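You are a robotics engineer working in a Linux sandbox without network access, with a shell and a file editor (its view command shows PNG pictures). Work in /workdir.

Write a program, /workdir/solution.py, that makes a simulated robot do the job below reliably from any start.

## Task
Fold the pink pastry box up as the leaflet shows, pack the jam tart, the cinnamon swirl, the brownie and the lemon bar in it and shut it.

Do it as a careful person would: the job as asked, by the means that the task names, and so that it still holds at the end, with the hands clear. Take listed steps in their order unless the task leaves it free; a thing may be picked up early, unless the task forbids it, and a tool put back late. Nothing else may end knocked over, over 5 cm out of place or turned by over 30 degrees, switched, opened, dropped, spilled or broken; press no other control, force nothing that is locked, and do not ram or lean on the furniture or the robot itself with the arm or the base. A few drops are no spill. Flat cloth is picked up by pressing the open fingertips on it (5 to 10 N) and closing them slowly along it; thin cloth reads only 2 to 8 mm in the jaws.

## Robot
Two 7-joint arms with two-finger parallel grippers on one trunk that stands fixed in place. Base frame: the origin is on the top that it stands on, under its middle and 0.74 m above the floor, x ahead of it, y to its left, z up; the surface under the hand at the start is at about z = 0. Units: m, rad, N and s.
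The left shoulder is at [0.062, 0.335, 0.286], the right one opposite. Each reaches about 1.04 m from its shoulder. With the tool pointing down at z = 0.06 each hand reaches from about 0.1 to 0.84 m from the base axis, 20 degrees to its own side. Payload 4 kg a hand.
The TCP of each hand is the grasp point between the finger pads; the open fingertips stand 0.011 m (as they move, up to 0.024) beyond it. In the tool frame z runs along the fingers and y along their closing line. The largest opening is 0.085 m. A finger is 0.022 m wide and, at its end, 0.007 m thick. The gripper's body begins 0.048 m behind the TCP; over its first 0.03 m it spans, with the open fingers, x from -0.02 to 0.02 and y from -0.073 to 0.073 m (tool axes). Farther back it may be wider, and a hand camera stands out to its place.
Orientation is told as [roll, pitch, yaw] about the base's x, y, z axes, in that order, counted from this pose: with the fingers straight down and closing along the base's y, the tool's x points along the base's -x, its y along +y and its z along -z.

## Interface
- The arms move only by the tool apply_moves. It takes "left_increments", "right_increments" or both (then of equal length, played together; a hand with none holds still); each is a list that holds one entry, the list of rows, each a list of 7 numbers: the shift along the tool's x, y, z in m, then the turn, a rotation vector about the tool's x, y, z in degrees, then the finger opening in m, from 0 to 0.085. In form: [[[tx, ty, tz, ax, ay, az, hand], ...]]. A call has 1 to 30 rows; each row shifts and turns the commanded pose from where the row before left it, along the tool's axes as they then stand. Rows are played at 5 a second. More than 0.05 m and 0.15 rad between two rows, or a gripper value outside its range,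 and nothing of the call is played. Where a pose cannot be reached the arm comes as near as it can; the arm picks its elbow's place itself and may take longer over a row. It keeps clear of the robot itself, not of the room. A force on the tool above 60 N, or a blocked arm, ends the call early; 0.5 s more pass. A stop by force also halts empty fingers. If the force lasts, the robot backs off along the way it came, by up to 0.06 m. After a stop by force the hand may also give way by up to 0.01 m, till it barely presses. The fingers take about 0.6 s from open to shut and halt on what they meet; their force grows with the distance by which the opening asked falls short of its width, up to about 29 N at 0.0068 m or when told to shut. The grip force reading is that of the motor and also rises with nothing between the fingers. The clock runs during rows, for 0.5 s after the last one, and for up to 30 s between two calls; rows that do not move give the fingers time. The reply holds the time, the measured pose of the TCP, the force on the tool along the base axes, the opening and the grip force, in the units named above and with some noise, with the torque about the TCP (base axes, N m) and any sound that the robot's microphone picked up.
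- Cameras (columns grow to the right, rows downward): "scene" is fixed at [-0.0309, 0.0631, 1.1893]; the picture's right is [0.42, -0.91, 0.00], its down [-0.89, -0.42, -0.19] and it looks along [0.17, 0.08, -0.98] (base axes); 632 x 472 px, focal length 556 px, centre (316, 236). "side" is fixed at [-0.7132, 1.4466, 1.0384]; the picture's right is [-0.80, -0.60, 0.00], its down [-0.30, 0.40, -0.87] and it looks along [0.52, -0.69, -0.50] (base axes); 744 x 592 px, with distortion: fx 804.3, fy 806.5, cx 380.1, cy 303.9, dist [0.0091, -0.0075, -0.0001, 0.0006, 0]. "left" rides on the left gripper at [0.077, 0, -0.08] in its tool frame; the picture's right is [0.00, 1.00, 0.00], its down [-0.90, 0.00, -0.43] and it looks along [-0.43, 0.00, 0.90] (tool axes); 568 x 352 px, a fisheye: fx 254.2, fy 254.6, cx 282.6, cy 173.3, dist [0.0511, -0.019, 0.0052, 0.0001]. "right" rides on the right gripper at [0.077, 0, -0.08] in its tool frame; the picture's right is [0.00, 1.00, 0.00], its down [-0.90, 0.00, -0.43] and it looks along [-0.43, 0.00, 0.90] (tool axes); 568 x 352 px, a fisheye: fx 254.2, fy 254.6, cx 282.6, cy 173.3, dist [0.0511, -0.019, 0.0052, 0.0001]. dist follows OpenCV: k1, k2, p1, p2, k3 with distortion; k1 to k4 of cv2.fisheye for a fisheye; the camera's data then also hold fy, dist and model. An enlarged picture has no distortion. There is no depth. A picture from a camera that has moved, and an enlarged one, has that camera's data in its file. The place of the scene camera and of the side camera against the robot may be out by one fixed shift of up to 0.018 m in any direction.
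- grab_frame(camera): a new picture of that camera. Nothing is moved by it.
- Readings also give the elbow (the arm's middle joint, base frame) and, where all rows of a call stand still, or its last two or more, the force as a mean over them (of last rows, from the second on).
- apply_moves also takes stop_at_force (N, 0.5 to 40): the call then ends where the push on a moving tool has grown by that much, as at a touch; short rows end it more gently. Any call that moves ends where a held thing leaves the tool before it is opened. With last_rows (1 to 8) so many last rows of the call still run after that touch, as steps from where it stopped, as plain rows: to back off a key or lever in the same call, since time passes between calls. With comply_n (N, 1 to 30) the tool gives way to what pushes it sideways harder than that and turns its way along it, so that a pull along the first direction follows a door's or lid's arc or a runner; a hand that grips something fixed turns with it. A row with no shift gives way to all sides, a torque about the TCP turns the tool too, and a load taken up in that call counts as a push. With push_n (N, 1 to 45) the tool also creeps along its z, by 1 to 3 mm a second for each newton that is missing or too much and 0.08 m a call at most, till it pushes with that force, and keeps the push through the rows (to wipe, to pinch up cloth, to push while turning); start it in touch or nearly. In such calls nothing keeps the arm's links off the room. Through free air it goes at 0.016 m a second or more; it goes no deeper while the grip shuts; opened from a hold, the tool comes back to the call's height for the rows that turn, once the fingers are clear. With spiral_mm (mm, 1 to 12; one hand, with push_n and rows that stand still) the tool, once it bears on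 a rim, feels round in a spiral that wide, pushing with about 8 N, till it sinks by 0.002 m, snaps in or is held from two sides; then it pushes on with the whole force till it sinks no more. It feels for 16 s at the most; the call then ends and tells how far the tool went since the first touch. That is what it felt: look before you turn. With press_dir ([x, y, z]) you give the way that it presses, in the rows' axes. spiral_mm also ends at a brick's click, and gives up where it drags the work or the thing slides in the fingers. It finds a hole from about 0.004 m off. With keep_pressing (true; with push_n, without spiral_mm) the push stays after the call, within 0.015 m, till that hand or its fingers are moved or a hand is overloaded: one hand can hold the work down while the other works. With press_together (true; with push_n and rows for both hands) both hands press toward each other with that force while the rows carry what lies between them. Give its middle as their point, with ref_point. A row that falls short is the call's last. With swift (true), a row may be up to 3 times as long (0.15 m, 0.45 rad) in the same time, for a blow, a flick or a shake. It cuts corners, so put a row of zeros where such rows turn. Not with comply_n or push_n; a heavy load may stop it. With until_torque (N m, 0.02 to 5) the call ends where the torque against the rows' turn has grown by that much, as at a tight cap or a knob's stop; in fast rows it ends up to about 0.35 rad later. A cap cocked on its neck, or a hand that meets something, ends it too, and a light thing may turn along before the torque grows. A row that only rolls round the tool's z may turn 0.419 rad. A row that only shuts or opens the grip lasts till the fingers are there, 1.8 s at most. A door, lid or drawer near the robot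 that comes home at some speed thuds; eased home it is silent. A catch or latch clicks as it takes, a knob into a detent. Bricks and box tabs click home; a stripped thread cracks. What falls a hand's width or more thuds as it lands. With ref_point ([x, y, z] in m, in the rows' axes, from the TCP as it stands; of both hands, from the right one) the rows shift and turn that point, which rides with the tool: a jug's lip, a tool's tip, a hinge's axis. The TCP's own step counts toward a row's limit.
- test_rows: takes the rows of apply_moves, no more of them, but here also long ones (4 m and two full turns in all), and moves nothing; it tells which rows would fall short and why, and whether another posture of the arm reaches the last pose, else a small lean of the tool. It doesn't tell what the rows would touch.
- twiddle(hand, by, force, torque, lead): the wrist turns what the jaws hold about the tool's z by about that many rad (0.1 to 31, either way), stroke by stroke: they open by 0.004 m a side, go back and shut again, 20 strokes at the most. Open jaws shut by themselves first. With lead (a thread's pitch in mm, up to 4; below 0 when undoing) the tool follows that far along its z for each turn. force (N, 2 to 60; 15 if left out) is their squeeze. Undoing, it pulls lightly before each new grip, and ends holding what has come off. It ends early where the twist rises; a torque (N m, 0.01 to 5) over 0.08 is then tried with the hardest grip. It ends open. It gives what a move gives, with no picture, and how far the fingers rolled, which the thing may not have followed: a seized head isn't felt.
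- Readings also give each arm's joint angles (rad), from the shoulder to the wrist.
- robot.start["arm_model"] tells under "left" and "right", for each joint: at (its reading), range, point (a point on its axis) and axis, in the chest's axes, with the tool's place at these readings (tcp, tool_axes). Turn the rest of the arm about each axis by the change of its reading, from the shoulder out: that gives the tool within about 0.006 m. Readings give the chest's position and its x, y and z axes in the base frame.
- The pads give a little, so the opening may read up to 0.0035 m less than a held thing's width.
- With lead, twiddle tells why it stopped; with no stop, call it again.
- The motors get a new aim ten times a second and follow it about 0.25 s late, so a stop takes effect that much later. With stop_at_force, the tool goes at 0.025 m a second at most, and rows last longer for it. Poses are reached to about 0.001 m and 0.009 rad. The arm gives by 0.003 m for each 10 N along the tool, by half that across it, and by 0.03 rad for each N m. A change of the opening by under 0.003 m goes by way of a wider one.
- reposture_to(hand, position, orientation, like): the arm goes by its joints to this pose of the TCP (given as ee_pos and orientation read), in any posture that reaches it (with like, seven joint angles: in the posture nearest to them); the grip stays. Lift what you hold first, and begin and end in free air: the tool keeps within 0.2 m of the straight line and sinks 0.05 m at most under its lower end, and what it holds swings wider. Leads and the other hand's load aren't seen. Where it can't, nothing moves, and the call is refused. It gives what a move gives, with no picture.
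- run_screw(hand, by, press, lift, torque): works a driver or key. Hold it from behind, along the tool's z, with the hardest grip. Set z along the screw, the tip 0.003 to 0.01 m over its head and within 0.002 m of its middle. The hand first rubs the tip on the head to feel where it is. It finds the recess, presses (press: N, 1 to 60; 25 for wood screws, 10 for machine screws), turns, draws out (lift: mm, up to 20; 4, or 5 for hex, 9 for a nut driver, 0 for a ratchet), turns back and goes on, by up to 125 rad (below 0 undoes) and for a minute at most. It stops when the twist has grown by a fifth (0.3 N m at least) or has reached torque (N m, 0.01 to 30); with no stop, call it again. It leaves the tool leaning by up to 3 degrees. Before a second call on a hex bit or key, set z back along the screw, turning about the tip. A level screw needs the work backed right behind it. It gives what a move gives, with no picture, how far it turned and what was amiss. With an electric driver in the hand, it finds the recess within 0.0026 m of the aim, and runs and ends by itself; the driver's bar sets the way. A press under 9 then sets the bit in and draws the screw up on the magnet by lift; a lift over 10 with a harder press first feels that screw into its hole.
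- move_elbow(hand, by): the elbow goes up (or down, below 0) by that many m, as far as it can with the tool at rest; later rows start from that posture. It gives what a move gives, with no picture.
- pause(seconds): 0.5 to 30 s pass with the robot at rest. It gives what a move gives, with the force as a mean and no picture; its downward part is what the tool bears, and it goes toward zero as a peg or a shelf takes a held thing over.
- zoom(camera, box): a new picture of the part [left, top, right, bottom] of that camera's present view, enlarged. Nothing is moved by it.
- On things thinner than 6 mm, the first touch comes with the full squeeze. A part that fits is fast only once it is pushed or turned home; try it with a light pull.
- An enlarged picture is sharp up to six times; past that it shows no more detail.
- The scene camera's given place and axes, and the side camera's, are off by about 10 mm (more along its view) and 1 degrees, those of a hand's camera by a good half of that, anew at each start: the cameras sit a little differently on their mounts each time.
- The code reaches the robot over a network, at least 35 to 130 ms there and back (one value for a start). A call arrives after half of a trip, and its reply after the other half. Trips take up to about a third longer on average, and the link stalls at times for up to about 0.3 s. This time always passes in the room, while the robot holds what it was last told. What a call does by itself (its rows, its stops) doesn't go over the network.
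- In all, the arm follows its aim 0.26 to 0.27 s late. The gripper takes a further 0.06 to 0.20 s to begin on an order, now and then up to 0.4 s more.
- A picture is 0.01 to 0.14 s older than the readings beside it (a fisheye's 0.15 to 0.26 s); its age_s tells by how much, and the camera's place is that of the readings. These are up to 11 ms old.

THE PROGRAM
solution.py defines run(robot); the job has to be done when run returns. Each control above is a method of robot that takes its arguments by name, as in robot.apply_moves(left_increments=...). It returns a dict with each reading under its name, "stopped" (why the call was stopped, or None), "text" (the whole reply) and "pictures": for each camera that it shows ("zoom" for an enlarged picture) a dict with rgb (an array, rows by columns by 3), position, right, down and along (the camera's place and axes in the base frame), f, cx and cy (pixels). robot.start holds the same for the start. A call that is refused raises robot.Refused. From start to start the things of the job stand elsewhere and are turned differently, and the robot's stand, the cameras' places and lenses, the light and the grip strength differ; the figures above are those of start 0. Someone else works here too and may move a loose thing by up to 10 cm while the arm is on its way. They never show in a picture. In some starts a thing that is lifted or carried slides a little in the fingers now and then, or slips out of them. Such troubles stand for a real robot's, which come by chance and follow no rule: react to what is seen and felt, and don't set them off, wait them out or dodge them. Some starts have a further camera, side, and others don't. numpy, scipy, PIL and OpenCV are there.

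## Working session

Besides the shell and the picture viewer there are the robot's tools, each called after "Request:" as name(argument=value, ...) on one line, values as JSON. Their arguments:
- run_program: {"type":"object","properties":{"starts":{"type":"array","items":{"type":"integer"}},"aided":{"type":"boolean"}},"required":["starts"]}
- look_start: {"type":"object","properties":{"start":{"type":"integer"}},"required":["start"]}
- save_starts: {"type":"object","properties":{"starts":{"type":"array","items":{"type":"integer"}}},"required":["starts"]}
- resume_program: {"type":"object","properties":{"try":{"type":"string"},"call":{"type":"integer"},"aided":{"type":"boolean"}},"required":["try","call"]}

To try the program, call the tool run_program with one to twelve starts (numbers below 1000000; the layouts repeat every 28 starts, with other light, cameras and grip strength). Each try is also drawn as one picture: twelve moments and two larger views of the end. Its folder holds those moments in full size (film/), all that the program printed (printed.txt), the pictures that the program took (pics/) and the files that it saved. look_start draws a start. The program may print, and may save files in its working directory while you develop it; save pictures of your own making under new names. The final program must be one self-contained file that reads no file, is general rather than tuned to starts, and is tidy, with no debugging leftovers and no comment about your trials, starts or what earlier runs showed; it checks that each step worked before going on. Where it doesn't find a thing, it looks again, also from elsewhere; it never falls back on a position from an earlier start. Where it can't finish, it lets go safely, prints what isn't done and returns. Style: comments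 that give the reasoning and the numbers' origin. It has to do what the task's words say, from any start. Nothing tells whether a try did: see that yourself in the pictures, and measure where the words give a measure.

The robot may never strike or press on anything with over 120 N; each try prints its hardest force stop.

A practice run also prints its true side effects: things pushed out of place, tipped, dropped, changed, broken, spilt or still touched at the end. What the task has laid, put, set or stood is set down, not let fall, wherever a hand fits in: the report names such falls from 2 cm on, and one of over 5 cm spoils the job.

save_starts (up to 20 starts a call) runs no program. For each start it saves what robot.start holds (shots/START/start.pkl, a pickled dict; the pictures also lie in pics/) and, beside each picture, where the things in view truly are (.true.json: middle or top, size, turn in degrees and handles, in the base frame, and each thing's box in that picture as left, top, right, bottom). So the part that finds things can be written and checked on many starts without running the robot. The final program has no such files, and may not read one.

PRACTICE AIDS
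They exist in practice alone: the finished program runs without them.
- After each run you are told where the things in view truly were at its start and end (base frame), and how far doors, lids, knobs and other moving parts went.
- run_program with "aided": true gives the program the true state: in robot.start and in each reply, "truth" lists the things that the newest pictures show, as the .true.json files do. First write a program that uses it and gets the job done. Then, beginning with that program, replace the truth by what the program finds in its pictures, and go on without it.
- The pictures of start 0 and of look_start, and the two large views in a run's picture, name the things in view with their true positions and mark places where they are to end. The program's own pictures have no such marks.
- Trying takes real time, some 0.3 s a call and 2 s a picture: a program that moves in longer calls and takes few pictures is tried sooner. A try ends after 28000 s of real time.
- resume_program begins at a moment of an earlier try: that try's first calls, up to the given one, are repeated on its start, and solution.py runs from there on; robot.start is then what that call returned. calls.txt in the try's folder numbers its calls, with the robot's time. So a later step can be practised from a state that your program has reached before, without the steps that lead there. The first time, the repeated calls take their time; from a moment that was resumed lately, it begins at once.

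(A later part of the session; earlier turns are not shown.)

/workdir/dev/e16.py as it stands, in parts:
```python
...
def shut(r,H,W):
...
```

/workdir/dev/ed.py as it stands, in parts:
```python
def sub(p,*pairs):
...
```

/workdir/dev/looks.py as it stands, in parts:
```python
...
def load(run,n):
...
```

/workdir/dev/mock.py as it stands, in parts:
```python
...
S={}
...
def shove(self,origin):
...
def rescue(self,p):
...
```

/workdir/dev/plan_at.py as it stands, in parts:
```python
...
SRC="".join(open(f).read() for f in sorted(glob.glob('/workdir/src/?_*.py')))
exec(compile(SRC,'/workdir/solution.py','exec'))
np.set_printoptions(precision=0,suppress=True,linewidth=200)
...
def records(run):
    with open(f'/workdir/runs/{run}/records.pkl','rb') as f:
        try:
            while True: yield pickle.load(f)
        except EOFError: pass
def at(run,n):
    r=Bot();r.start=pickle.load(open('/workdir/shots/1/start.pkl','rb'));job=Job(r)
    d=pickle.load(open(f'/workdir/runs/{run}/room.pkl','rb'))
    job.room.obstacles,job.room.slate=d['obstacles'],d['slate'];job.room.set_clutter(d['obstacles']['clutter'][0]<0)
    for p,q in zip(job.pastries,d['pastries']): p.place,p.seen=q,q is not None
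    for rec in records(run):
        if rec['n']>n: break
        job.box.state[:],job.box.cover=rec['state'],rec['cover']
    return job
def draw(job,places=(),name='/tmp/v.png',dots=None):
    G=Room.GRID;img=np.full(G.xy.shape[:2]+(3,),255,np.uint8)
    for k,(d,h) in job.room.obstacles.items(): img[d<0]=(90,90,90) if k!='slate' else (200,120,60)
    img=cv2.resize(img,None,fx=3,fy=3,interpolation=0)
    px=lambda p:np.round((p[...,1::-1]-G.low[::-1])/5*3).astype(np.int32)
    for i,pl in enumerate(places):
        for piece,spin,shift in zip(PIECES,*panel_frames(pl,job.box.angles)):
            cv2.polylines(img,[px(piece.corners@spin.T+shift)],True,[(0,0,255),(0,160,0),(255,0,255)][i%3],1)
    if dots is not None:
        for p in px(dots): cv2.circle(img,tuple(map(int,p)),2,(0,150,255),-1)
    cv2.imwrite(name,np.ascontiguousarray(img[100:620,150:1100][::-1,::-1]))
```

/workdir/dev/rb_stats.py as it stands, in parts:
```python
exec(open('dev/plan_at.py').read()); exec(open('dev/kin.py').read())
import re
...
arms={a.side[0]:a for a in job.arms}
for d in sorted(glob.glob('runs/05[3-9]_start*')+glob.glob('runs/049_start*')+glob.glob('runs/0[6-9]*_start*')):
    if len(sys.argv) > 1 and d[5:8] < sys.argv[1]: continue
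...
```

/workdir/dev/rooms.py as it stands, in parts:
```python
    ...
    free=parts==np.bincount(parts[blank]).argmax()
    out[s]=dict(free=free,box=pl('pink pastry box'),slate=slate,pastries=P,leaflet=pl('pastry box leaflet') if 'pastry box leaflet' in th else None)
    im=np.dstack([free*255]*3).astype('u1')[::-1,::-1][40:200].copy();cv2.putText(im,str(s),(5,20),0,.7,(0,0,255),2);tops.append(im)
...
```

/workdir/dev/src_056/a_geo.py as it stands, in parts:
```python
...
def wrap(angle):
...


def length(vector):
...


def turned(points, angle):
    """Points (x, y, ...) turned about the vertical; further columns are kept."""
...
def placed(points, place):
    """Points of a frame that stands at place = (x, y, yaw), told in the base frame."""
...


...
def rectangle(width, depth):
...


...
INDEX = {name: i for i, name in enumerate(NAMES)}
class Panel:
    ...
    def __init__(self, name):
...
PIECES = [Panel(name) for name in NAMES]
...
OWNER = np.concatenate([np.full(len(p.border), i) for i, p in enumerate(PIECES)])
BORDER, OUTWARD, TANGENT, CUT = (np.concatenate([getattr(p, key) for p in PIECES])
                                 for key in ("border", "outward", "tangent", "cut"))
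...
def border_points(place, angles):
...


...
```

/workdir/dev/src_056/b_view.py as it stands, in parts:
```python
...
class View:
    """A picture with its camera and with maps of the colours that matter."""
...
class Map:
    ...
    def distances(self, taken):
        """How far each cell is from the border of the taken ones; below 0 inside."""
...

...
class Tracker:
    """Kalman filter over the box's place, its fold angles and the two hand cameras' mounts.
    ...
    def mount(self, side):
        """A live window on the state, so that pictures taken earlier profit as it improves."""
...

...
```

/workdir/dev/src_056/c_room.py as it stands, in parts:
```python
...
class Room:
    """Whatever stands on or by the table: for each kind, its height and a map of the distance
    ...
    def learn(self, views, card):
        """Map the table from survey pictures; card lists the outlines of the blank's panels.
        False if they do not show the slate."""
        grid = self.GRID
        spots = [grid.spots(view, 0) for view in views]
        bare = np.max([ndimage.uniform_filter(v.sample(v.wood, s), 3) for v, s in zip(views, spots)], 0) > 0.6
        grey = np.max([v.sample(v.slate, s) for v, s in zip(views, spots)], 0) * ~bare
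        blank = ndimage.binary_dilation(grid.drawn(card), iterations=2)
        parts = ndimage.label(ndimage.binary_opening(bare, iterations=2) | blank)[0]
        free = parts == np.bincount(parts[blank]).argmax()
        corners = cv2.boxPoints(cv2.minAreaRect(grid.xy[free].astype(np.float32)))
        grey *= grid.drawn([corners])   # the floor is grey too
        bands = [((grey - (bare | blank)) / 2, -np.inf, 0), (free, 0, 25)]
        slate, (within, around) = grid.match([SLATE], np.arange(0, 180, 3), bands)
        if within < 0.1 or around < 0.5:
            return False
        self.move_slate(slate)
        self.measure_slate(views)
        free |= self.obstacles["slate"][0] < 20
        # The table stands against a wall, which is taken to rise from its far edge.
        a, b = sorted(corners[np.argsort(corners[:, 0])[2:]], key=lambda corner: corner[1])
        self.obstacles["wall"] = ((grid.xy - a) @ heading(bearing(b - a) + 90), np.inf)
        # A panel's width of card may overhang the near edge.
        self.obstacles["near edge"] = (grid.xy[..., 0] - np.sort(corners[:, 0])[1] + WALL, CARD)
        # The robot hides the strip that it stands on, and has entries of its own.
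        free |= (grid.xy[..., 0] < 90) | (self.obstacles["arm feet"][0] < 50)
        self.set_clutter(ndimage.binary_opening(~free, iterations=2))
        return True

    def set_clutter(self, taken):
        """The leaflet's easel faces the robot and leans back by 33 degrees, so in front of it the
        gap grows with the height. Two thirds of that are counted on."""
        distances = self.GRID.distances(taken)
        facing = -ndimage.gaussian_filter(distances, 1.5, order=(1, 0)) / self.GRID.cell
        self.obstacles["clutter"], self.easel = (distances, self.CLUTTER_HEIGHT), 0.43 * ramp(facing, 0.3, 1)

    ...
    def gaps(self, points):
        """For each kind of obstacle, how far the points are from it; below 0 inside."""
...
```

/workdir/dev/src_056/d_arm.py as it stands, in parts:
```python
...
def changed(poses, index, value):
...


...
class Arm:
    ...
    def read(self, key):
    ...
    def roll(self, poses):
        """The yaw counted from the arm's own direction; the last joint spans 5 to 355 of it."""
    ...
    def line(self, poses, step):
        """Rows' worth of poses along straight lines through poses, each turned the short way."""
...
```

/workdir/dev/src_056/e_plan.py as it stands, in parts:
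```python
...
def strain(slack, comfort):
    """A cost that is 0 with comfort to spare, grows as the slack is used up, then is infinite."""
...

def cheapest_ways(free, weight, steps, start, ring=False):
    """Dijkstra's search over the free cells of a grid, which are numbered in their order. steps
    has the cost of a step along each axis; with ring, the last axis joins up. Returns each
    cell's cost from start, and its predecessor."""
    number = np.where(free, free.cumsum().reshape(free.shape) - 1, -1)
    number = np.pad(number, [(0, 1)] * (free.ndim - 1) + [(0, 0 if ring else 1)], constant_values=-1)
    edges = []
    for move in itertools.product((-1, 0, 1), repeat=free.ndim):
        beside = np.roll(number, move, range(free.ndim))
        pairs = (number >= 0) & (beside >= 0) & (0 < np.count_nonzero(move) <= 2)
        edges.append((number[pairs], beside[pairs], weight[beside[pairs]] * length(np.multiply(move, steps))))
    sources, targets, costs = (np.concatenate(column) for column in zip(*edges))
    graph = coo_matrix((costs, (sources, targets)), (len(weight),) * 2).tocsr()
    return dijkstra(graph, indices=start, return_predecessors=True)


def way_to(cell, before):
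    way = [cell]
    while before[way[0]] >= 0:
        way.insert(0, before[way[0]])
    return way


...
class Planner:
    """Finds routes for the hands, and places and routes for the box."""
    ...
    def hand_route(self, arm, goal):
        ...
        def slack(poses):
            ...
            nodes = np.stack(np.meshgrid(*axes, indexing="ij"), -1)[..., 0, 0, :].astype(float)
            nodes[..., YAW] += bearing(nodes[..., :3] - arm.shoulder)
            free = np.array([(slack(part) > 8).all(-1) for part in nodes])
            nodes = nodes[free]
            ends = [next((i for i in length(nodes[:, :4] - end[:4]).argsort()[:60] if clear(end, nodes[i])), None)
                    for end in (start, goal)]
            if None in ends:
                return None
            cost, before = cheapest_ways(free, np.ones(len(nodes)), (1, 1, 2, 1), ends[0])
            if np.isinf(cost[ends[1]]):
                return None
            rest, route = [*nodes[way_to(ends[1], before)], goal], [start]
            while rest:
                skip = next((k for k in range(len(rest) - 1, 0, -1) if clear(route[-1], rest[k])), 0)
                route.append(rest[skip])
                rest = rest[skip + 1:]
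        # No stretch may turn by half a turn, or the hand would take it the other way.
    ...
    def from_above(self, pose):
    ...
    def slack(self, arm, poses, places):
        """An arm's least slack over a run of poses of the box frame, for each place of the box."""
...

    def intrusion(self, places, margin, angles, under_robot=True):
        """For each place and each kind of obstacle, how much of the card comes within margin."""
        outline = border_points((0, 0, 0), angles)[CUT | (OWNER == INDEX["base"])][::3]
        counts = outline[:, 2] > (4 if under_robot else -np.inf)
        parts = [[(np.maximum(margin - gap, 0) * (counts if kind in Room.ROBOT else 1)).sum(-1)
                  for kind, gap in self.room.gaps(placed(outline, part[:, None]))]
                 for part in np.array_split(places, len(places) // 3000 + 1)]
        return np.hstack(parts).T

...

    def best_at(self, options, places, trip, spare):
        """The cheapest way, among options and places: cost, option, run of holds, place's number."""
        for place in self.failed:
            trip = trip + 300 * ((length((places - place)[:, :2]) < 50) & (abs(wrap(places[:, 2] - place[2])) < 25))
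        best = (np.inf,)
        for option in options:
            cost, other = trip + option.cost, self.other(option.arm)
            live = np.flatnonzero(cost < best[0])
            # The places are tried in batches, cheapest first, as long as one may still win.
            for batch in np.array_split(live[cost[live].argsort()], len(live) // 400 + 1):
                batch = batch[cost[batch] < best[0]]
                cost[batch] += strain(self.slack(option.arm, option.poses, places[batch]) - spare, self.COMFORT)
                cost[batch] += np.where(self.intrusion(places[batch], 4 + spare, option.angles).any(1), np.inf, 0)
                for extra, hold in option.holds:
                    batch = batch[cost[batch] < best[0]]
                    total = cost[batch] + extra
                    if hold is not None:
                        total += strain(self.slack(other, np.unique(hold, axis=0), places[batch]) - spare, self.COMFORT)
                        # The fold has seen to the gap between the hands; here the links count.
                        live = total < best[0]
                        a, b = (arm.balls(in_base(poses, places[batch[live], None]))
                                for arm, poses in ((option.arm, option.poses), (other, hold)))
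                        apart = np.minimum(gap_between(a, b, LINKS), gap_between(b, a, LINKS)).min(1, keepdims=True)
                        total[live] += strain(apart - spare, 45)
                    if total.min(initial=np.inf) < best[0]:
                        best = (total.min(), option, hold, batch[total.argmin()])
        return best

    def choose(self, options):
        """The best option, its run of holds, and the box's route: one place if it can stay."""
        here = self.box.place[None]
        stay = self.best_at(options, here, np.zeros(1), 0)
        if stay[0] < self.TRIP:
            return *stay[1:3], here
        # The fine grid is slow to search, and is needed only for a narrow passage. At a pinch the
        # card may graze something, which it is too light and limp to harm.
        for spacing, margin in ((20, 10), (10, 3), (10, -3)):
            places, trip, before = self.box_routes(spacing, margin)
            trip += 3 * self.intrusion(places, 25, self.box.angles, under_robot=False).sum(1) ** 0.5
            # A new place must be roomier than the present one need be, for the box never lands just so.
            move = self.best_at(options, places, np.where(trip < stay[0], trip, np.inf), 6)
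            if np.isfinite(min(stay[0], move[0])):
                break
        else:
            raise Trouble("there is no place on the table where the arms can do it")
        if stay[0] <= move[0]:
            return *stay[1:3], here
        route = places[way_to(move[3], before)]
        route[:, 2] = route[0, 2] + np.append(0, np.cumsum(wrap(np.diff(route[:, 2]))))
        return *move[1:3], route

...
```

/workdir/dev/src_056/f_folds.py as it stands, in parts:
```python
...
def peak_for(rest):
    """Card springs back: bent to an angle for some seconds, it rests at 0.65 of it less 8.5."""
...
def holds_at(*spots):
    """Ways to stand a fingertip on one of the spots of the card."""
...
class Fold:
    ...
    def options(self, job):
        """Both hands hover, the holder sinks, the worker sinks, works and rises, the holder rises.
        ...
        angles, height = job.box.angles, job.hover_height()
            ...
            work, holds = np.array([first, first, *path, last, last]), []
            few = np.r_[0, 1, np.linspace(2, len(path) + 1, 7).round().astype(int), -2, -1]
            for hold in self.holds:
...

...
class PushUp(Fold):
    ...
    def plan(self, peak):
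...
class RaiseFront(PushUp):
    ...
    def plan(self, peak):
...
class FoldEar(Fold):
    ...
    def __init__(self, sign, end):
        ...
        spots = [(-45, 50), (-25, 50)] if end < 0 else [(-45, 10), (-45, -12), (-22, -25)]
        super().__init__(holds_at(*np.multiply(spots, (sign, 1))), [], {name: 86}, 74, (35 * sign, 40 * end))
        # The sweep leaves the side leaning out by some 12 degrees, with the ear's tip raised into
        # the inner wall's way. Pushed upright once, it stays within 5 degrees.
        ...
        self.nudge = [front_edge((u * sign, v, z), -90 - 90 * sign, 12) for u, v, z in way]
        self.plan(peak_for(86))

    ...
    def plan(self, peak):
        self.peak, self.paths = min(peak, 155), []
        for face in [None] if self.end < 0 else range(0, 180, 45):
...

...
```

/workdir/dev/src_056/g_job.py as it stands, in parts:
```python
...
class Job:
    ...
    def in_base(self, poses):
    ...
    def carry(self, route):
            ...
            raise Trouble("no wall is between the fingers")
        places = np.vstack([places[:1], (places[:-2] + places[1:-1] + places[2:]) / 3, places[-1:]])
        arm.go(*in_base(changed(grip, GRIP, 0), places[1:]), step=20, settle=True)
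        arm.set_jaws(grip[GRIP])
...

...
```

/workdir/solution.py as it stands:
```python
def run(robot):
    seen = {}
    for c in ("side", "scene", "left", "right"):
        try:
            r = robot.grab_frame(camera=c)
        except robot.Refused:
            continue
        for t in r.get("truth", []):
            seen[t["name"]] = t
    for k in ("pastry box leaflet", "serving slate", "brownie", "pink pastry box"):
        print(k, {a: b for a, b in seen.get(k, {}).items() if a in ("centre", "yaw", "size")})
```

```bash
cd /workdir && cat dev/mock.py; nproc; sed -n 1,205p src/a_geo.py
```

```text
# kinematic dry run of the planning: python3 dev/mock.py [-v] starts...
import pickle,sys,time,glob,json,os
_dir=os.getcwd()
exec(compile("".join(open(f).read() for f in sorted(glob.glob('src/?_*.py'))),'/workdir/solution.py','exec'))
np.set_printoptions(precision=0,suppress=True,linewidth=200)
ROOMS=pickle.load(open('dev/rooms0.pkl','rb'))
VERB='-v' in sys.argv
class Bot:
    class Refused(Exception): pass
S={}
def setup(job,s):
    r=ROOMS[s];G=Room.GRID;room=job.room
    corners=cv2.boxPoints(cv2.minAreaRect(G.xy[r['free']].astype('f4')))
    table=G.drawn([corners])>0
    a,b=sorted(corners[np.argsort(corners[:,0])[2:]],key=lambda c:c[1])
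    wx=545 if s in(9,10,23) else 595 if s in(11,26,27) else 645
    room.obstacles['wall']=(wx-G.xy[...,0],np.inf);table&=G.xy[...,0]<wx
    room.obstacles['near edge']=(G.xy[...,0]+70+WALL,CARD)
    hole=ndimage.binary_opening(table&~r['free']&(G.xy[...,0]>200)&(G.xy[...,1]>-100),np.ones((16,16)))
    hole=ndimage.binary_dilation(hole,iterations=3)&~r['free']
    room.set_clutter((hole|~table)&(G.xy[...,0]>=90))
    room.move_slate(r['slate']);job.box.expect_place(r['box'],1)
    for p in job.pastries: p.place=r['pastries'][p.name].copy();p.seen=True
def read(self,key):
    if not hasattr(self,'axes'): return np.array(self.link.readings[f'{self.side}_{key}'],float)
    if key=='ee_pos': return self.pose[:3]/1000
    if key=='elbow': return self.balls(self.pose)[len(HAND_BALLS)+2]/1000
    return np.array(0.)
_sync=Arm.sync
def sync(self):
    if not hasattr(self,'axes'): _sync(self)
def play(self,path,push=None,**o):
    job=S['job'];P=np.array(path);S['rows']+=len(P);S['calls']+=1+(len(P)-1)//30
    span=length(self.to_wrist(P));roll=self.roll(P)
    if span.min()<245 or span.max()>735 or roll.min()<5 or roll.max()>355:
        raise Trouble(f'MOCK short {self.side} span {span.min():.0f} {span.max():.0f} roll {roll.min():.0f} {roll.max():.0f} {P[-1]}')
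    B=self.balls(P);oth=job.planner.other(self).present_balls()
    g=gap_between(B,oth).min()
    if g<-12: S['warn'].append(f'{S["tag"]}: arms {g:.0f}')
    for kind,gap in job.room.gaps(B):
        m=(gap-RADII)[...,slice(None) if kind in('wall','clutter') else HAND].min()
        if m<-3 and kind!='slate': S['warn'].append(f'{S["tag"]}: {kind} {m:.0f}')
    self.pose=P[-1].copy();self.axes=tool_axes(self.pose);return True
def touch_down(self,h): self.pose[Z]+=h-self.tip()[2]
def jaws(self): return self.pose[GRIP]+4 if self.pose[GRIP]>20 else 2.
def press(self,f,keep=False):
    if keep and self.tip()[2]<14: touch_down(self,CARD+11*abs(np.sin(np.radians(self.pose[LEAN]))))
    elif keep: self.pose[Z]-=5
Arm.read,Arm.sync,Arm.play,Arm.touch_down,Arm.jaws,Arm.press=read,sync,play,touch_down,jaws,press
Arm.feel=lambda self,shift,f:self.play([self.pose+np.append(shift,[0,0,0])])
PushUp.lift_edge=lambda *a:None
Link.clicks=property(lambda s:time.time(),lambda s,v:None)
Arm.rehearse=lambda *a:None
Arm.straighten=lambda *a,**k:None
Link.wait=lambda *a:None
Job.view=lambda s,a:S.__setitem__('pics',S['pics']+1)
Tracker.explain=lambda *a,**k:True
Tracker.spread=lambda *a:0
def locate(self,views,centre,radius,foot,**k):
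    S['w']=self.size[-1];self.seen=True;self.foot=foot
    if foot==CARD: self.place=centre.copy()
    return True
Pastry.locate=locate
def measure(self,views):
    if S.get('shoved') is not None: self.move_slate(S.pop('shoved'))
    return True
Room.measure_slate=measure
_shove=Planner.shove
def shove(self,origin):
    arm,poses=_shove(self,origin);d=self.room.slate[:2]-poses[0,:2];t=poses[-1,GRIP]/2-5
    S['shoved']=self.room.slate+np.append(t*d/length(d),0)
    print('   shove',arm.side,poses[0],poses[-1,GRIP],local(poses[0,:2],self.room.slate),local(poses[0,:2],self.box.place),self.off_slate(border_points(self.box.place,self.box.angles)))
    return arm,poses
Planner.shove=shove
_rescue=Job.rescue
def rescue(self,p):
    print('   rescue',p.name,p.place,self.surroundings(p).into_the_open()[1:]);_rescue(self,p)
Job.rescue=rescue
_choose=Planner.choose
def choose(self,options):
    t=time.time();o,h,route=_choose(self,options)
    S['tag']=o.tag[0].panel if isinstance(o.tag,tuple) else 'take'
    if len(route)>1: S['moves']+=1
    if VERB: print('  ',S['tag'],o.arm.side[0],o.poses[1][3:5],None if h is None else h[1][[0,1,3,4]],route[0],route[-1] if len(route)>1 else 'stay',f'{time.time()-t:.1f}s')
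    return o,h,route
Planner.choose=choose
if os.path.exists('dev/mock_extra.py'): exec(open('dev/mock_extra.py').read())
def one(s):
    r=Bot();r.start=pickle.load(open(f'shots/{s}/start.pkl','rb'))
    job=Job(r);S.update(job=job,rows=0,calls=0,pics=0,moves=0,warn=[],tag='survey',w=0)
    def survey():
        setup(job,s)
        for side,x,y,yaw in job.SURVEY:
            a=job.arms[list(SHOULDERS).index(side)];a.pose=np.array([x,y,HIGH,yaw,0,0.]);a.axes=tool_axes(a.pose)
    job.survey=survey
    t=time.time();print(f'--- {s}',end=' ' if not VERB else '\n');job.run()
    print('   ',{k:S[k] for k in('rows','calls','pics','moves')},f'{time.time()-t:.0f}s',sorted(set(S['warn']))[:6],flush=True)
if __name__=='__main__':
    for s in [int(a) for a in sys.argv[1:] if a[0]!='-'] or range(28): one(s)
2
"""Fold the pink pastry box as its leaflet shows, pack four pastries and shut it.

Lengths are in mm and angles in degrees, except where the robot's interface is called.

The box frame has its origin under the middle of the base panel, u to the right and v toward
the lid. Every fold is written in that frame, for a holder hand, which pins the box to the
table, and a worker hand. A planner finds a place on the table where both hands can do the
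fold, and the box is slid there first. The hand cameras measure the box before and after
every fold.
"""
import collections
import contextlib
import copy
import itertools
import re

import cv2
import numpy as np
from scipy import ndimage
from scipy.sparse import coo_matrix
from scipy.sparse.csgraph import dijkstra
from scipy.spatial.transform import Rotation


class Trouble(Exception):
    """Something went other than planned; the step in hand may be tried again."""


class OutOfReach(Trouble):
    """An arm cannot do it from here; the box has to stand elsewhere."""


class GiveUp(Exception):
    """The job cannot be finished."""


# ---------------------------------------------------------------------------- geometry

UP = np.array([0.0, 0.0, 1.0])


def rotation(vector):
    """Matrices for rotation vectors given in degrees; any leading dimensions."""
    vector = np.asarray(vector, float)
    flat = Rotation.from_rotvec(np.radians(vector.reshape(-1, 3))).as_matrix()
    return flat.reshape(vector.shape + (3,))


def heading(angle):
    """Unit vectors in the plane."""
    angle = np.radians(angle)
    return np.stack([np.cos(angle), np.sin(angle)], -1)


def bearing(vector):
    vector = np.asarray(vector)
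    return np.degrees(np.arctan2(vector[..., 1], vector[..., 0]))


def wrap(angle):
    return (angle + 180) % 360 - 180


def length(vector):
    return np.linalg.norm(vector, axis=-1)


def turned(points, angle):
    """Points (x, y, ...) turned about the vertical; further columns are kept."""
    points = np.asarray(points, float)
    c, s = np.cos(np.radians(angle)), np.sin(np.radians(angle))
    x, y = points[..., 0], points[..., 1]
    out = np.empty(np.broadcast(x, c).shape + points.shape[-1:])
    out[...] = points
    out[..., 0], out[..., 1] = c * x - s * y, s * x + c * y
    return out


def placed(points, place):
    """Points of a frame that stands at place = (x, y, yaw), told in the base frame."""
    place = np.asarray(place, float)
    out = turned(points, place[..., 2])
    out[..., :2] += place[..., :2]
    return out


def local(points, place):
    """The inverse of placed, for one place."""
    out = np.array(points, float)
    out[..., :2] -= place[:2]
    return turned(out, -place[2])


def rectangle(width, depth):
    return np.array([[-1, -1], [1, -1], [1, 1], [-1, 1]]) * [width / 2, depth / 2]


def along_outline(corners, spacing):
    """Evenly spaced points on the sides of a polygon, with the number of each one's side."""
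    points, sides = [], []
    for side, (a, b) in enumerate(zip(corners, np.roll(corners, -1, 0))):
        count = max(1, int(length(b - a) / spacing))
        points.append(a + np.outer((np.arange(count) + 0.5) / count, b - a))
        sides += [side] * count
    return np.vstack(points), np.array(sides)


# ---------------------------------------------------------------------------- the box

CARD = 1.7
WALL = 54.0


def mirrored(corners):
    return [(-u, v) for u, v in corners]


def symmetric(right_half):
    """A panel from the corners of its right half; its first side is the crease."""
    return mirrored(right_half[:1]) + right_half + mirrored(right_half[:0:-1])


# The die cut, measured in rectified close-ups of the flat blank: name -> (the panel that it
# hangs on, its corners). Each outline begins with the crease. An angle of 0 is flat, 90 is
# the leaflet's finished fold. Parents come before their children. The base's own angle is its
# tilt about the back crease, for the tray rears up when the lid is pressed to the table.
SIDE = [(81, -64.5), (81, 64.5), (135, 64.5), (135, -64.5)]
BACK_EAR = [(83, 64.5), (135, 64.5), (135, 102), (125, 122.5), (83, 122.5)]
FRONT_EAR = [(u, -v) for u, v in BACK_EAR]
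WING = [(77.6, 126), (77.6, 243), (123, 225), (123, 177), (117, 155), (101, 135)]
PANELS = {
    "base": (None, symmetric([(81, 67), (81, -67)])),
    "right side": ("base", SIDE),
    "left side": ("base", mirrored(SIDE)),
    "right front ear": ("right side", FRONT_EAR),
    "left front ear": ("left side", mirrored(FRONT_EAR)),
    "front wall": ("base", symmetric([(81, -67), (81, -121)])),
    "wall top": ("front wall", symmetric([(79, -121), (79, -126)])),
    "inner wall": ("wall top", symmetric([(79, -126), (77.5, -179.5)])),
    "right back ear": ("right side", BACK_EAR),
    "left back ear": ("left side", mirrored(BACK_EAR)),
    "back wall": ("base", symmetric([(81, 67), (81, 121)])),
    "lid": ("back wall", symmetric([(77.6, 121), (77.6, 248)])),
    "right wing": ("lid", WING),
    "left wing": ("lid", mirrored(WING)),
    "flap": ("lid", symmetric([(75, 248), (61, 294)])),
}
NAMES = list(PANELS)
INDEX = {name: i for i, name in enumerate(NAMES)}


class Panel:
    """One flat piece of the blank, with sample points along its border."""

    def __init__(self, name):
        parent, corners = PANELS[name]
        self.parent = INDEX.get(parent)
        self.corners = np.array([(u, v, CARD / 2) for u, v in corners])
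        middle = self.corners.mean(0)
        sides = np.roll(self.corners, -1, 0) - self.corners
        sides /= length(sides)[:, None]
        normals = np.cross(sides, UP)
        self.normals = normals * np.sign(((self.corners - middle) * normals).sum(1))[:, None]
        # The axis is signed so that a positive angle lifts the panel off the table.
        self.axis = np.cross(UP, self.normals[0])
        self.border, side = along_outline(self.corners, 6)
        self.outward, self.tangent = self.normals[side], sides[side]
        self.cut = side > 0

    def covers(self, points, inset):
        return (((points[..., None, :] - self.corners) * self.normals).sum(-1) < -inset).all(-1)


PIECES = [Panel(name) for name in NAMES]
for piece, other in itertools.permutations(PIECES, 2):
    piece.cut &= ~other.covers(piece.border + 0.5 * piece.outward, 0)
OWNER = np.concatenate([np.full(len(p.border), i) for i, p in enumerate(PIECES)])
BORDER, OUTWARD, TANGENT, CUT = (np.concatenate([getattr(p, key) for p in PIECES])
                                 for key in ("border", "outward", "tangent", "cut"))


def panel_frames(place, angles):
    """Rotation and shift that take each panel from the flat pattern to where it is."""
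    turns = rotation([p.axis * a for p, a in zip(PIECES, angles)])
    table, frames = (rotation(UP * place[2]), np.array([place[0], place[1], 0.0])), []
    for piece, turn in zip(PIECES, turns):
        spin, shift = table if piece.parent is None else frames[piece.parent]
        frames.append((spin @ turn, shift + spin @ (piece.corners[0] - turn @ piece.corners[0])))
    return tuple(np.array(part) for part in zip(*frames))


def border_points(place, angles):
    spins, shifts = panel_frames(place, angles)
    return np.einsum("nij,nj->ni", spins[OWNER], BORDER) + shifts[OWNER]


def first_hit(frames, eye, rays):
    """How far along each ray from eye the card is met, in ray lengths; inf where it is not."""
    nearest = np.full(len(rays), np.inf)
    for piece, spin, shift in zip(PIECES, *frames):
        start, way = (eye - shift) @ spin, rays @ spin
        reach = (CARD / 2 - start[2]) / np.where(abs(way[:, 2]) < 1e-9, 1e-9, way[:, 2])
        hit = (reach > 0) & piece.covers(start + reach[:, None] * way, -0.3)
        nearest[hit] = np.minimum(nearest, reach)[hit]
    return nearest
```

```bash
cd /workdir && cat > dev/mock_extra.py <<'E'
_leg=Planner.leg
def leg(self,route):
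    r=_leg(self,route);S['grip']=r[1];S['legs']=S.get('legs',0)+1;return r
Planner.leg=leg
_go=Arm.go
def go(self,*poses,**k):
    if sys._getframe(1).f_code.co_name=='carry' and len(poses)>0 and S.get('grip') is not None:
        job=S['job'];g=S['grip'];P=np.array([self.pose]+self.line(poses,k.get('step',48)))
        t=np.arange(0,len(P)-0.99,0.2);P=np.stack([np.interp(t,range(len(P)),c) for c in P.T],-1)
        yaw=P[:,YAW]-g[YAW];pl=np.c_[P[:,:2]-turned(g[:2],yaw),yaw]
        pts=placed(border_points((0,0,0),job.box.angles)[CUT|(OWNER==0)],pl[:,None])
        G={kind:gap.min(1) for kind,gap in job.room.gaps(pts) if kind in('slate','clutter')}
        for kind,v in G.items():
            if v.min()<12 and v.min()<v[0]-1: S['warn'].append(f'{S["tag"]}: card-{kind} {v.min():.0f}')
    return _go(self,*poses,**k)
Arm.go=go
E
sed -i 's/sorted(set(S\[.warn.\]))\[:6\]/sorted(set(S["warn"]))[:9]/' dev/mock.py
mkdir -p /tmp/old && rm -rf /tmp/old/* && cp -r src dev /tmp/old/ && ln -s /workdir/shots /tmp/old/shots && (cd /tmp/old && OMP_NUM_THREADS=1 nohup python3 dev/mock.py > /tmp/mock_old.txt 2>&1 &) ; cat dev/replay.py; sed -n 1,110p src/b_view.py
```

```text
# replay.py RUNPREFIX : single-guess looks again, with several drifts
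__name__='x'
exec(open('/workdir/dev/looks.py').read())
import os
np.set_printoptions(precision=2)
D0=Tracker.DRIFT.copy()
res={k:[] for k in (0,0.6,1,1.7)}
for run in sorted(sum([glob.glob(f'/workdir/runs/{a}*') for a in sys.argv[1:]],[])):
    run=os.path.basename(run)
    R=[r for r in records(run) if r['caller'][-1]=='look' or r['caller'][-2]=='look']
    for rec in R:
        if rec['truth'] is None: continue
        p=dict(rec['picture']);p['rgb']=cv2.imdecode(p['rgb'],1);v=View(p,rec['side'],None,rec['laden'])
        for k in res:
            Tracker.DRIFT=D0*k
            b=Tracker();b.state[:]=rec['state'];b.cover=rec['cover'];b.loose=rec['loose'];v.mount=b.mount(v.side)
            e=b._fit(v,(7,4,2.5,2));d=b.place-rec['truth'][0]
            res[k].append((e,length(d[:2]),abs(wrap(d[2]))))
            if k==1:
                bel=b._belied(v) if v.pose()[0][2]>170 else 0
                if (e<=0 and rec['pose'][2]>100) or bel>8: print(run,rec['n'],round(e),round(bel),rec['pose'][2].round(),d,flush=True)
for k,r in res.items():
    r=np.array(r);ok=r[:,0]>0
    print(k,len(r),'rejected',(~ok).sum(),'score',np.percentile(r[ok,0],[5,50]),'err',np.percentile(r[ok,1],[50,90,99,100]),'yaw',np.percentile(r[ok,2],[50,90,100]))


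# ---------------------------------------------------------------------------- pictures

def ramp(value, low, high):
    return np.clip((value - low) / (high - low), 0, 1)


class View:
    """A picture with its camera and with maps of the colours that matter."""

    # The table's wood as log(red / green) and log(blue / green) under white light. It fills
    # much of every picture, so it serves as the grey card that takes out the colour cast.
    WOOD = np.array([0.235, -0.33])

    def __init__(self, picture, side, mount, laden=False):
        self.picture, self.side, self.mount, self.laden = picture, side, mount, laden
        logs = np.log(np.asarray(picture["rgb"], np.float32)[..., :3] + 4)
        red, blue = logs[..., 0] - logs[..., 1], logs[..., 2] - logs[..., 1]
        light = logs.mean(-1)
        woody = (abs(red - self.WOOD[0]) < 0.15) & (abs(blue - self.WOOD[1]) < 0.17) & (light > 3.7)
        cast, self.level = np.zeros(2), 4.6
        if woody.mean() > 0.03:
            cast = np.array([np.median(red[woody]), np.median(blue[woody])]) - self.WOOD
            self.level = np.median(light[woody])
        self.red, self.blue = red - np.float32(cast[0]), blue - np.float32(cast[1])
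        self.light = light - np.float32(self.level)
        # Hues of nearly black pixels are noise. The grippers are about as dark as a deep shadow.
        self.coloured, self.lit = ramp(self.light, -1.7, -1.4), ramp(self.light, -1.1, -0.8)
        # red + blue is about 0 for wood and greys, 0.2 for glaring and 0.45 for shaded pink.
        self.pink = (ramp(self.red + self.blue, 0.03, 0.4) * ramp(self.blue, -0.12, -0.02)
                     * ramp(self.red, 0.9, 0.75) * self.coloured)   # jam is redder
        self.wood = (ramp(self.red - self.blue, 0.3, 0.42) * ramp(self.red + self.blue, 0.16, 0.08)
                     * ramp(self.red, 0.08, 0.15) * ramp(self.blue, -0.62, -0.52) * self.coloured)
        self.slate = (ramp(self.red, 0.12, 0.06) * ramp(abs(self.blue), 0.25, 0.15)
                      * ramp(self.light, 0.1, -0.1) * self.lit)

    def pastry_colours(self):
        """Maps of the pastries' colours. Crust has the hue of the wood, but a stronger one."""
        red, blue = self.red, self.blue
        lemon = ramp(-blue - 1.5 * red, 0.2, 0.45)
        jam = ramp(red + blue, 0.45, 0.65) * ramp(red, 0.6, 0.75)
        crust = ramp(red - blue, 0.64, 0.78) * ramp(blue, -0.25, -0.35) * (1 - lemon)
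        chocolate = (ramp(red, 0.08, 0.16) * ramp(red, 0.6, 0.5) * ramp(red + blue, -0.05, 0.02)
                     * ramp(blue, -0.02, -0.08) * ramp(self.light, 0.1, -0.1))
        cake = np.max([lemon, jam, crust, chocolate], 0)
        # Glossy jam may glare in any shade from red to white, so it is told by what it is not.
        filling = 1 - np.max([lemon, crust, self.slate, self.wood], 0)
        return {"lemon": lemon, "crust": crust, "chocolate": chocolate, "filling": filling, "cake": cake}

    def pose(self, mount=None):
        """The camera's place and axes (rows), corrected by how it sits on its mount."""
        mount = self.mount if mount is None else mount
        axes = np.array([self.picture[key] for key in ("right", "down", "along")], float)
        return 1000 * np.asarray(self.picture["position"]) + mount[:3] @ axes, rotation(mount[3:]) @ axes

    def pixel(self, points, mount=None):
        """Array column and row of base frame points; far outside for points out of view."""
        eye, axes = self.pose(mount)
        x, y, z = np.moveaxis((points - eye) @ axes.T, -1, 0)
        lens = self.picture
        off = np.hypot(x, y) + 1e-9
        angle = np.arctan2(off, z)
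        k = np.append(lens.get("dist", []), np.zeros(5))
        if lens.get("model") == "fisheye":
            radius, seen = angle * np.polyval([k[3], k[2], k[1], k[0], 1], angle ** 2), angle < 1.08
        else:
            slope = np.tan(np.minimum(angle, 1))
            radius, seen = slope * np.polyval([k[4], k[1], k[0], 1], slope ** 2), angle < 0.8
        spot = np.stack([lens["cx"] - 0.5 + lens["f"] * radius * x / off,
                         lens["cy"] - 0.5 + lens.get("fy", lens["f"]) * radius * y / off], -1)
        return np.where(seen[..., None], spot, -1e3)

    def inside(self, spots, border=0):
        rows, columns = self.pink.shape
        return ((spots > border) & (spots < np.array([columns, rows]) - 1 - border)).all(-1)

    @staticmethod
    def sample(image, spots):
        return ndimage.map_coordinates(image, [spots[..., 1], spots[..., 0]], order=1)


class Map:
    """A grid of square cells on a level plane; rows run along x and columns along y."""

    def __init__(self, low, high, cell):
        self.low, self.cell = np.array(low, float), cell
        axes = [np.arange(a, b, cell) for a, b in zip(low, high)]
        self.xy = np.stack(np.meshgrid(*axes, indexing="ij"), -1)

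    def spots(self, view, height):
        return view.pixel(np.dstack([self.xy, np.full(self.xy.shape[:2], height)]))

    def drawn(self, polygons):
        image = np.zeros(self.xy.shape[:2], np.uint8)
        for corners in polygons:
            cells = (corners[:, :2] - self.low) / self.cell
            cv2.fillPoly(image, [np.round(16 * cells[:, ::-1]).astype(np.int32)], 1, shift=4)
        return image.astype(np.float32)

    def distances(self, taken):
        """How far each cell is from the border of the taken ones; below 0 inside."""
        return self.cell * (ndimage.distance_transform_edt(~taken) - ndimage.distance_transform_edt(taken))

    def match(self, polygons, yaws, bands):
        """Best place (x, y, yaw) of a shape, and its scores there. Each band (image, inner, outer)
        scores the image's mean between those distances from the outline, which are negative inside."""
        half = self.cell * np.ceil((max(length(p[:, :2]).max() for p in polygons) + bands[-1][2]) / self.cell)
        stamp = Map((-half, -half), (half + self.cell / 2,) * 2, self.cell)
        best = (-np.inf,)
```

```bash
cd /workdir && cat > dev/corners.py <<'E'
import re,os
src=open('dev/plan_at.py').read().replace("exec(compile(SRC,","SRC=SRC.replace('        self.set_clutter(ndimage.binary_opening(~free','        self.free=free;self.set_clutter(ndimage.binary_opening(~free')\nexec(compile(SRC,")
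exec(src)
out={}
for d in sorted(glob.glob('runs/05[4-7]_start*')+glob.glob('runs/049_start*')+glob.glob('runs/053_start*')):
    run=d[5:]
    if not os.path.exists(d+'/records.pkl'): continue
    R=list(records(run)); leaf=[r['things']['pastry box leaflet'] for r in R if 'pastry box leaflet' in r['things']]
    S=[r for r in R if 'survey' in r['caller'][-1]]
    if not leaf or not S: continue
    b=Tracker();b.state[:]=R[len(S)]['state'];D=pickle.load(open(d+'/room.pkl','rb'))
    views=[]
    for r in S:
        p=dict(r['picture']);p['rgb']=cv2.imdecode(p['rgb'],1);views.append(View(p,r['side'],b.mount(r['side'])))
    room=Room();room.learn(views,[placed(p.corners,D['box']) for p in PIECES])
    out[run]=(room.free,leaf[0])
pickle.dump(out,open('/tmp/corners.pkl','wb'))
E
python3 dev/corners.py; cat > /tmp/a.py <<'E'
exec(open('dev/plan_at.py').read())
D=pickle.load(open('/tmp/corners.pkl','rb'));G=Room.GRID;ims=[];res=[]
for run,(free,l) in D.items():
    pl=np.array([l['centre'][0]*1e3,l['centre'][1]*1e3,l['yaw']]);C=placed(rectangle(420,193),pl)
    near=C[np.argsort(C[:,1])[:2]];near=near[np.argsort(near[:,0])]
    pts=np.array([near[0],near.mean(0),near[1],near[0]+(C[np.argsort(C[:,0])[:2]].mean(0)-near[0])*0.5])
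    row=[]
    for t in (ndimage.binary_opening(~free,iterations=2),ndimage.binary_opening(~free,np.ones((4,4))),~free):
        row.append(ndimage.map_coordinates(G.distances(t),((pts-G.low)/5).T,order=1))
    res.append(row)
    c=((near[0]-G.low)/5).astype(int);im=cv2.resize((free[c[0]-15:c[0]+50,c[1]-20:c[1]+30]*255).astype('u1'),None,fx=3,fy=3,interpolation=0)
    im=cv2.cvtColor(im,8);cv2.polylines(im,[(((C-G.low)/5-c+[15.5,20.5])*3)[:,::-1].astype('i4')],True,(0,0,255));cv2.putText(im,run[4:],(0,10),0,.35,(255,0,0));ims.append(im)
res=np.array(res);print(len(res));print(np.percentile(res,[10,50,90,100],axis=0).transpose(1,2,0))
ims=ims[:24]+[ims[0]*0]*max(0,24-len(ims))
cv2.imwrite('/tmp/v.png',np.vstack([np.hstack(ims[i:i+8]) for i in range(0,24,8)]))
E
python3 /tmp/a.py
```

```text
34
[[[ 5. 10. 13. 14.]
  [-5. -1.  5.  9.]
  [ 7. 10. 13. 17.]
  [-8. -3.  2.  7.]]

 [[ 4.  7. 11. 13.]
  [-5. -1.  5.  9.]
  [ 3.  7.  9. 11.]
  [-8. -3.  2.  9.]]

 [[ 4.  7. 11. 13.]
  [-5. -1.  5.  9.]
  [ 3.  7.  9. 11.]
  [-8. -3.  2.  7.]]]
```

View /tmp/v.png

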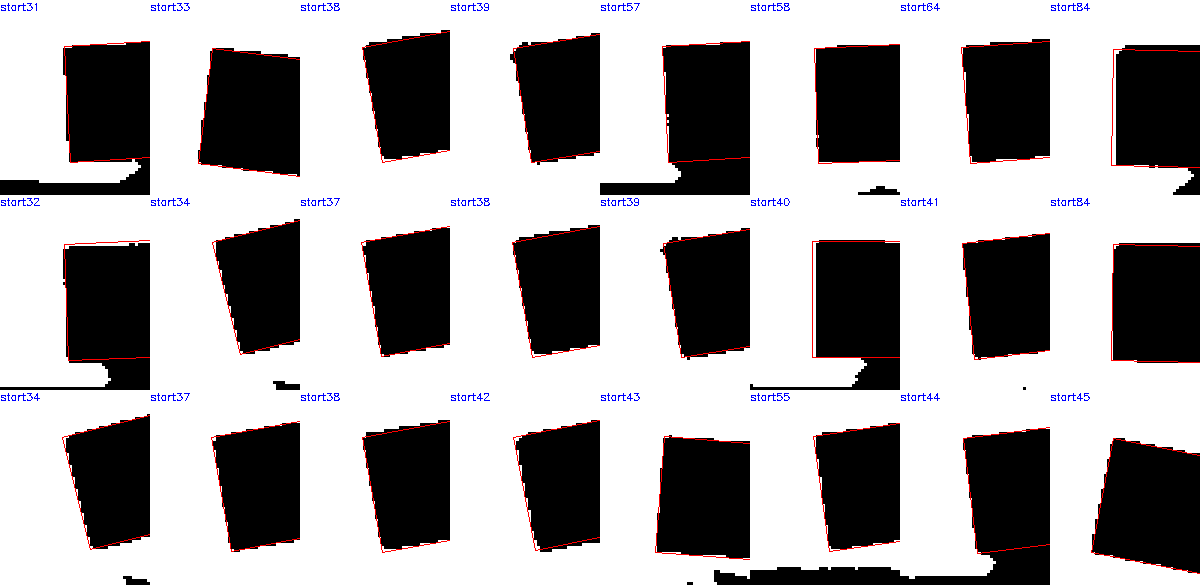

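```bash
cd /workdir && cat > /tmp/e.py <<'E'
exec(open('dev/ed.py').read())
sub('src/a_geo.py',
("""        self.cut = side > 0
""","""        self.cut = side > 0
        self.sparse = (np.arange(len(side)) - np.searchsorted(side, side)) % 3 == 0   # from each corner on
"""),
("""BORDER, OUTWARD, TANGENT, CUT = (np.concatenate([getattr(p, key) for p in PIECES])
                                 for key in ("border", "outward", "tangent", "cut"))
""","""BORDER, OUTWARD, TANGENT, CUT, SPARSE = (np.concatenate([getattr(p, key) for p in PIECES])
                                         for key in ("border", "outward", "tangent", "cut", "sparse"))
"""))
sub('src/c_room.py',
("ndimage.binary_opening(~free, iterations=2))","ndimage.binary_opening(~free, np.ones((4, 4))))"),
("""        distances = self.GRID.distances(taken)
        facing""","""        distances = self.GRID.distances(taken) - self.GRID.cell   # blur takes a cell off every corner
        facing"""))
s=open('src/e_plan.py').read()
a=s.index("def cheapest_ways");b=s.index("def way_to")
s=s[:a]+'''def cheapest_ways(free, steps, start, weigh=lambda cells, _: np.ones(len(cells)), ring=False):
    """Dijkstra's search over the free cells of a grid, which are numbered in their order. steps
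    has the cost of a step along each axis, and weigh a factor for it between given cells; with
    ring, the last axis joins up. Returns each cell's cost from start, and its predecessor."""
    number = np.where(free, free.cumsum().reshape(free.shape) - 1, -1)
    number = np.pad(number, [(0, 1)] * (free.ndim - 1) + [(0, 0 if ring else 1)], constant_values=-1)
    edges = []
    for move in itertools.product((-1, 0, 1), repeat=free.ndim):
        if move > (0,) * free.ndim and np.count_nonzero(move) <= 2:
            beside = np.roll(number, move, range(free.ndim))
            ends = [cells[(number >= 0) & (beside >= 0)] for cells in (number, beside)]
            edges.append((*ends, weigh(*ends) * length(np.multiply(move, steps))))
    sources, targets, costs = (np.concatenate(column) for column in zip(*edges))
    graph = coo_matrix((costs, (sources, targets)), (free.sum(),) * 2).tocsr()
    return dijkstra(graph, directed=False, indices=start, return_predecessors=True)


'''+s[b:]
a=s.index("    def intrusion");b=s.index("    def best_at")
s=s[:a]+'''    def clearance(self, places, angles, under_robot=True):
        """For each place and each kind of obstacle, how near the card comes to it."""
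        outline = border_points((0, 0, 0), angles)[SPARSE & (CUT | (OWNER == INDEX["base"]))]
        raised = outline[:, 2] > (4 if under_robot else -np.inf)
        parts = [[(gap[:, raised] if kind in Room.ROBOT else gap).min(-1, initial=np.inf)
                  for kind, gap in self.room.gaps(placed(outline, part[:, None]))]
                 for part in np.array_split(places, len(places) // 300 + 1)]
        return np.hstack(parts).T

    def box_routes(self, spacing, margin):
        """The places, on a grid of that spacing, that the box can be slid to, the cost of getting
        there, and each one's predecessor. A flat blank cannot be gripped, and so not turned. A box
        that starts within the margin of something may move, but only so that it is never deeper in."""
        here, angles, grips = self.box.place, self.box.angles, self.grips()
        steps = spacing * np.array([1, 1, 0.5])
        axes = [np.arange(np.ceil((low - at) / step), (high - at) / step)
                for low, high, at, step in zip((60, -520), (540, 520), here, steps)]
        axes = [np.union1d(axis, [0]) for axis in axes] + [np.arange(360 / steps[2] if grips else 1)]
        cells = np.stack(np.meshgrid(*axes, indexing="ij"), -1)
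        places, start = here + cells * steps, (cells == 0).all(-1)
        margins = np.minimum(margin, self.clearance(here[None], angles) - 3)
        free = (self.clearance(places.reshape(-1, 3), angles) >= margins).all(1).reshape(start.shape)
        if grips:
            slacks = [self.slack(arm, self.from_above(grip), places[free]) for arm, grip in grips]
            free[free] = (np.min(slacks, -1) > 10).any(0)
        free |= start
        places = places[free]

        def weigh(first, second):
            # A step sweeps the lid's end by up to 3.5 spacings, so the places between count too.
            # A turning card that clips a corner by 5 mm drags it along for 50, so room is worth a detour.
            step = places[second] - places[first]
            step[:, 2] = wrap(step[:, 2])
            gaps = np.min([self.clearance(places[first] + share * step, angles) for share in (0.3, 0.7)], 0)
            return np.where((gaps >= margins).all(1), 1 + (np.maximum(30 - gaps.min(1), 0) / 10) ** 2, np.inf)

        cost, before = cheapest_ways(free, steps * (0.1, 0.1, 0.25), start[free].argmax(), weigh, ring=bool(grips))
        return places, np.where(cost > 0, cost + self.TRIP, np.inf), before

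'''+s[b:]
open('src/e_plan.py','w').write(s)
sub('src/e_plan.py',
("cheapest_ways(free, np.ones(len(nodes)), (1, 1, 2, 1), ends[0])","cheapest_ways(free, (1, 1, 2, 1), ends[0])"),
("np.where(self.intrusion(places[batch], 4 + spare, option.angles).any(1), np.inf, 0)","np.where(self.clearance(places[batch], option.angles).min(1) < 2 + spare, np.inf, 0)"),
("trip += 3 * self.intrusion(places, 25, self.box.angles, under_robot=False).sum(1) ** 0.5","trip += 2 * np.maximum(25 - self.clearance(places, self.box.angles, under_robot=False), 0).sum(1)"),
("((20, 10), (10, 3), (10, -3))","((20, 10), (10, 2), (10, -8))"),
("strain(apart - spare, 45)","strain(apart - spare, 55)"))
sub('src/g_job.py',
("""        places = np.vstack([places[:1], (places[:-2] + places[1:-1] + places[2:]) / 3, places[-1:]])
        arm.go(*in_base(changed(grip, GRIP, 0), places[1:]), step=20, settle=True)""","""        arm.go(*in_base(changed(grip, GRIP, 0), places[1:]), step=12, settle=True)"""))
sub('src/f_folds.py',
("np.linspace(2, len(path) + 1, 7).round()","np.linspace(2, len(path) + 1, 9).round()"),
("""        super().__init__(holds_at(*np.multiply(spots, (sign, 1))), [], {name: 86}, 74, (35 * sign, 40 * end))
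""","""        # A back ear that stands out by 10 degrees jams the rising back wall, so those go past square.
        rest, least = (86, 74) if end < 0 else (93, 83)
        super().__init__(holds_at(*np.multiply(spots, (sign, 1))), [], {name: rest}, least, (35 * sign, 40 * end))
"""),
("self.plan(peak_for(86))","self.plan(peak_for(rest))"),
("min(peak, 155), []","min(peak, 162), []"))
E
python3 /tmp/e.py; grep -n "intrusion" src/*.py dev/mock*.py dev/hooks.py; OMP_NUM_THREADS=1 python3 dev/mock.py -v 7; cat /tmp/mock_old.txt | cut -c1-220
```

```text
--- 7
   right side r [360.   0.] [-64.   6. 315.  22.] [ 222.  170. -122.] stay 0.4s
   left side r [360.   0.] [ 47.  -0. 180.  12.] [ 222.  170. -122.] [302. 130.   8.] 2.8s
   left side r [360.   0.] [ 47.  -0. 180.  12.] [302. 130.   8.] stay 0.0s
   left front ear r [180. -12.] [ 30.  50. 180.  12.] [302. 130.   8.] stay 0.3s
   right front ear r [  0. -12.] [-40.  50.   0. -12.] [302. 130.   8.] stay 2.8s
   front wall r [90.  0.] [  5.  55. 180.  12.] [302. 130.   8.] stay 0.1s
   front wall r [180.   0.] [  4.  59. 225.  12.] [302. 130.   8.] stay 0.1s
   right back ear l [90.  0.] [-50.  10.   0.  12.] [302. 130.   8.] [302.  70.   8.] 4.9s
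   right back ear l [90.  0.] [-50.  10.   0.  12.] [302.  70.   8.] stay 0.2s
   left back ear l [180.   0.] [ 22. -30.  90.  12.] [302.  70.   8.] [362. -10.   8.] 5.4s
   left back ear l [0. 0.] [ 22. -30.  90.  12.] [362. -10.   8.] stay 0.1s
   flap l [270.   0.] [  5. 160. 180.  12.] [362. -10.   8.] [222.  10. -62.] 4.8s
   flap l [270.   0.] [  5. 160. 180.  12.] [222.  10. -62.] stay 0.0s
   back wall l [180.   0.] [-29.  -4.  45.  12.] [222.  10. -62.] stay 0.1s
   right wing r [180.   0.] [-55. 185.  90.  12.] [222.  10. -62.] stay 0.2s
   left wing l [360.   0.] [ 47. 190. 180.  12.] [222.  10. -62.] stay 0.0s
   flap l [270.   0.] [ -4. 136.  45.  12.] [222.  10. -62.] stay 0.0s
   take l [165.   0.] None [222.  10. -62.] stay 0.0s
   take r [-15.   0.] None [222.  10. -62.] stay 0.0s
   take l [100.   0.] None [222.  10. -62.] stay 0.0s
   take l [223.   0.] None [222.  10. -62.] stay 0.0s
   lid l [-90.  12.] [ -0. -78.  90.  12.] [222.  10. -62.] [ 202.   90. -102.] 4.9s
   lid l [-90.  12.] [ -0. -78.  90.  12.] [ 202.   90. -102.] stay 0.0s
The box is folded, packed and shut.
    {'rows': 2839, 'calls': 311, 'pics': 92, 'moves': 5} 41s []
--- 0 The box is folded, packed and shut.
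    {'rows': 2968, 'calls': 336, 'pics': 98, 'moves': 9} 38s ['front wall: card-clutter 10', 'front wall: card-slate 11', 'left front ear: card-slate 10']
--- 1 The box is folded, packed and shut.
    {'rows': 3124, 'calls': 361, 'pics': 105, 'moves': 12} 66s ['lid: card-clutter 0']
--- 2 The box is folded, packed and shut.
    {'rows': 2921, 'calls': 341, 'pics': 102, 'moves': 10} 65s ['right side: card-clutter -5']
--- 3 The box is folded, packed and shut.
    {'rows': 2834, 'calls': 314, 'pics': 93, 'moves': 6} 38s []
--- 4 The box is folded, packed and shut.
    {'rows': 2800, 'calls': 321, 'pics': 95, 'moves': 7} 38s ['flap: card-clutter 11', 'right side: card-clutter -5', 'right side: card-slate 11']
--- 5 The box is folded, packed and shut.
    {'rows': 2813, 'calls': 327, 'pics': 97, 'moves': 8} 44s []
```

```bash
cd /workdir && pkill -f dev/mock.py; cat > dev/mockall.sh <<'E'
#!/bin/bash
cd /workdir
OMP_NUM_THREADS=1 python3 dev/mock.py $(seq 0 2 27) > /tmp/m0.txt 2>&1 &
OMP_NUM_THREADS=1 python3 dev/mock.py $(seq 1 2 27) > /tmp/m1.txt 2>&1
wait
cat /tmp/m0.txt /tmp/m1.txt | tr '\n' ' ' | sed -E "s/--- /\n/g; s/The box is folded, packed and shut./OK/g; s/'rows': [0-9]+, 'calls': [0-9]+, 'pics': [0-9]+, //g; s/ +/ /g; s/shove[^]]*\][^]]*\][^]]*\] [-0-9.]*/shove/g; s/rescue[^)]*\)[^)]*\)\)/rescue/g" | sort -n | cut -c1-260
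E
chmod +x dev/mockall.sh; dev/mockall.sh
```

```text
Still running in the background as job /tmp/bash_jobs.1000/59c131fc7db0 (pid 7100).
```

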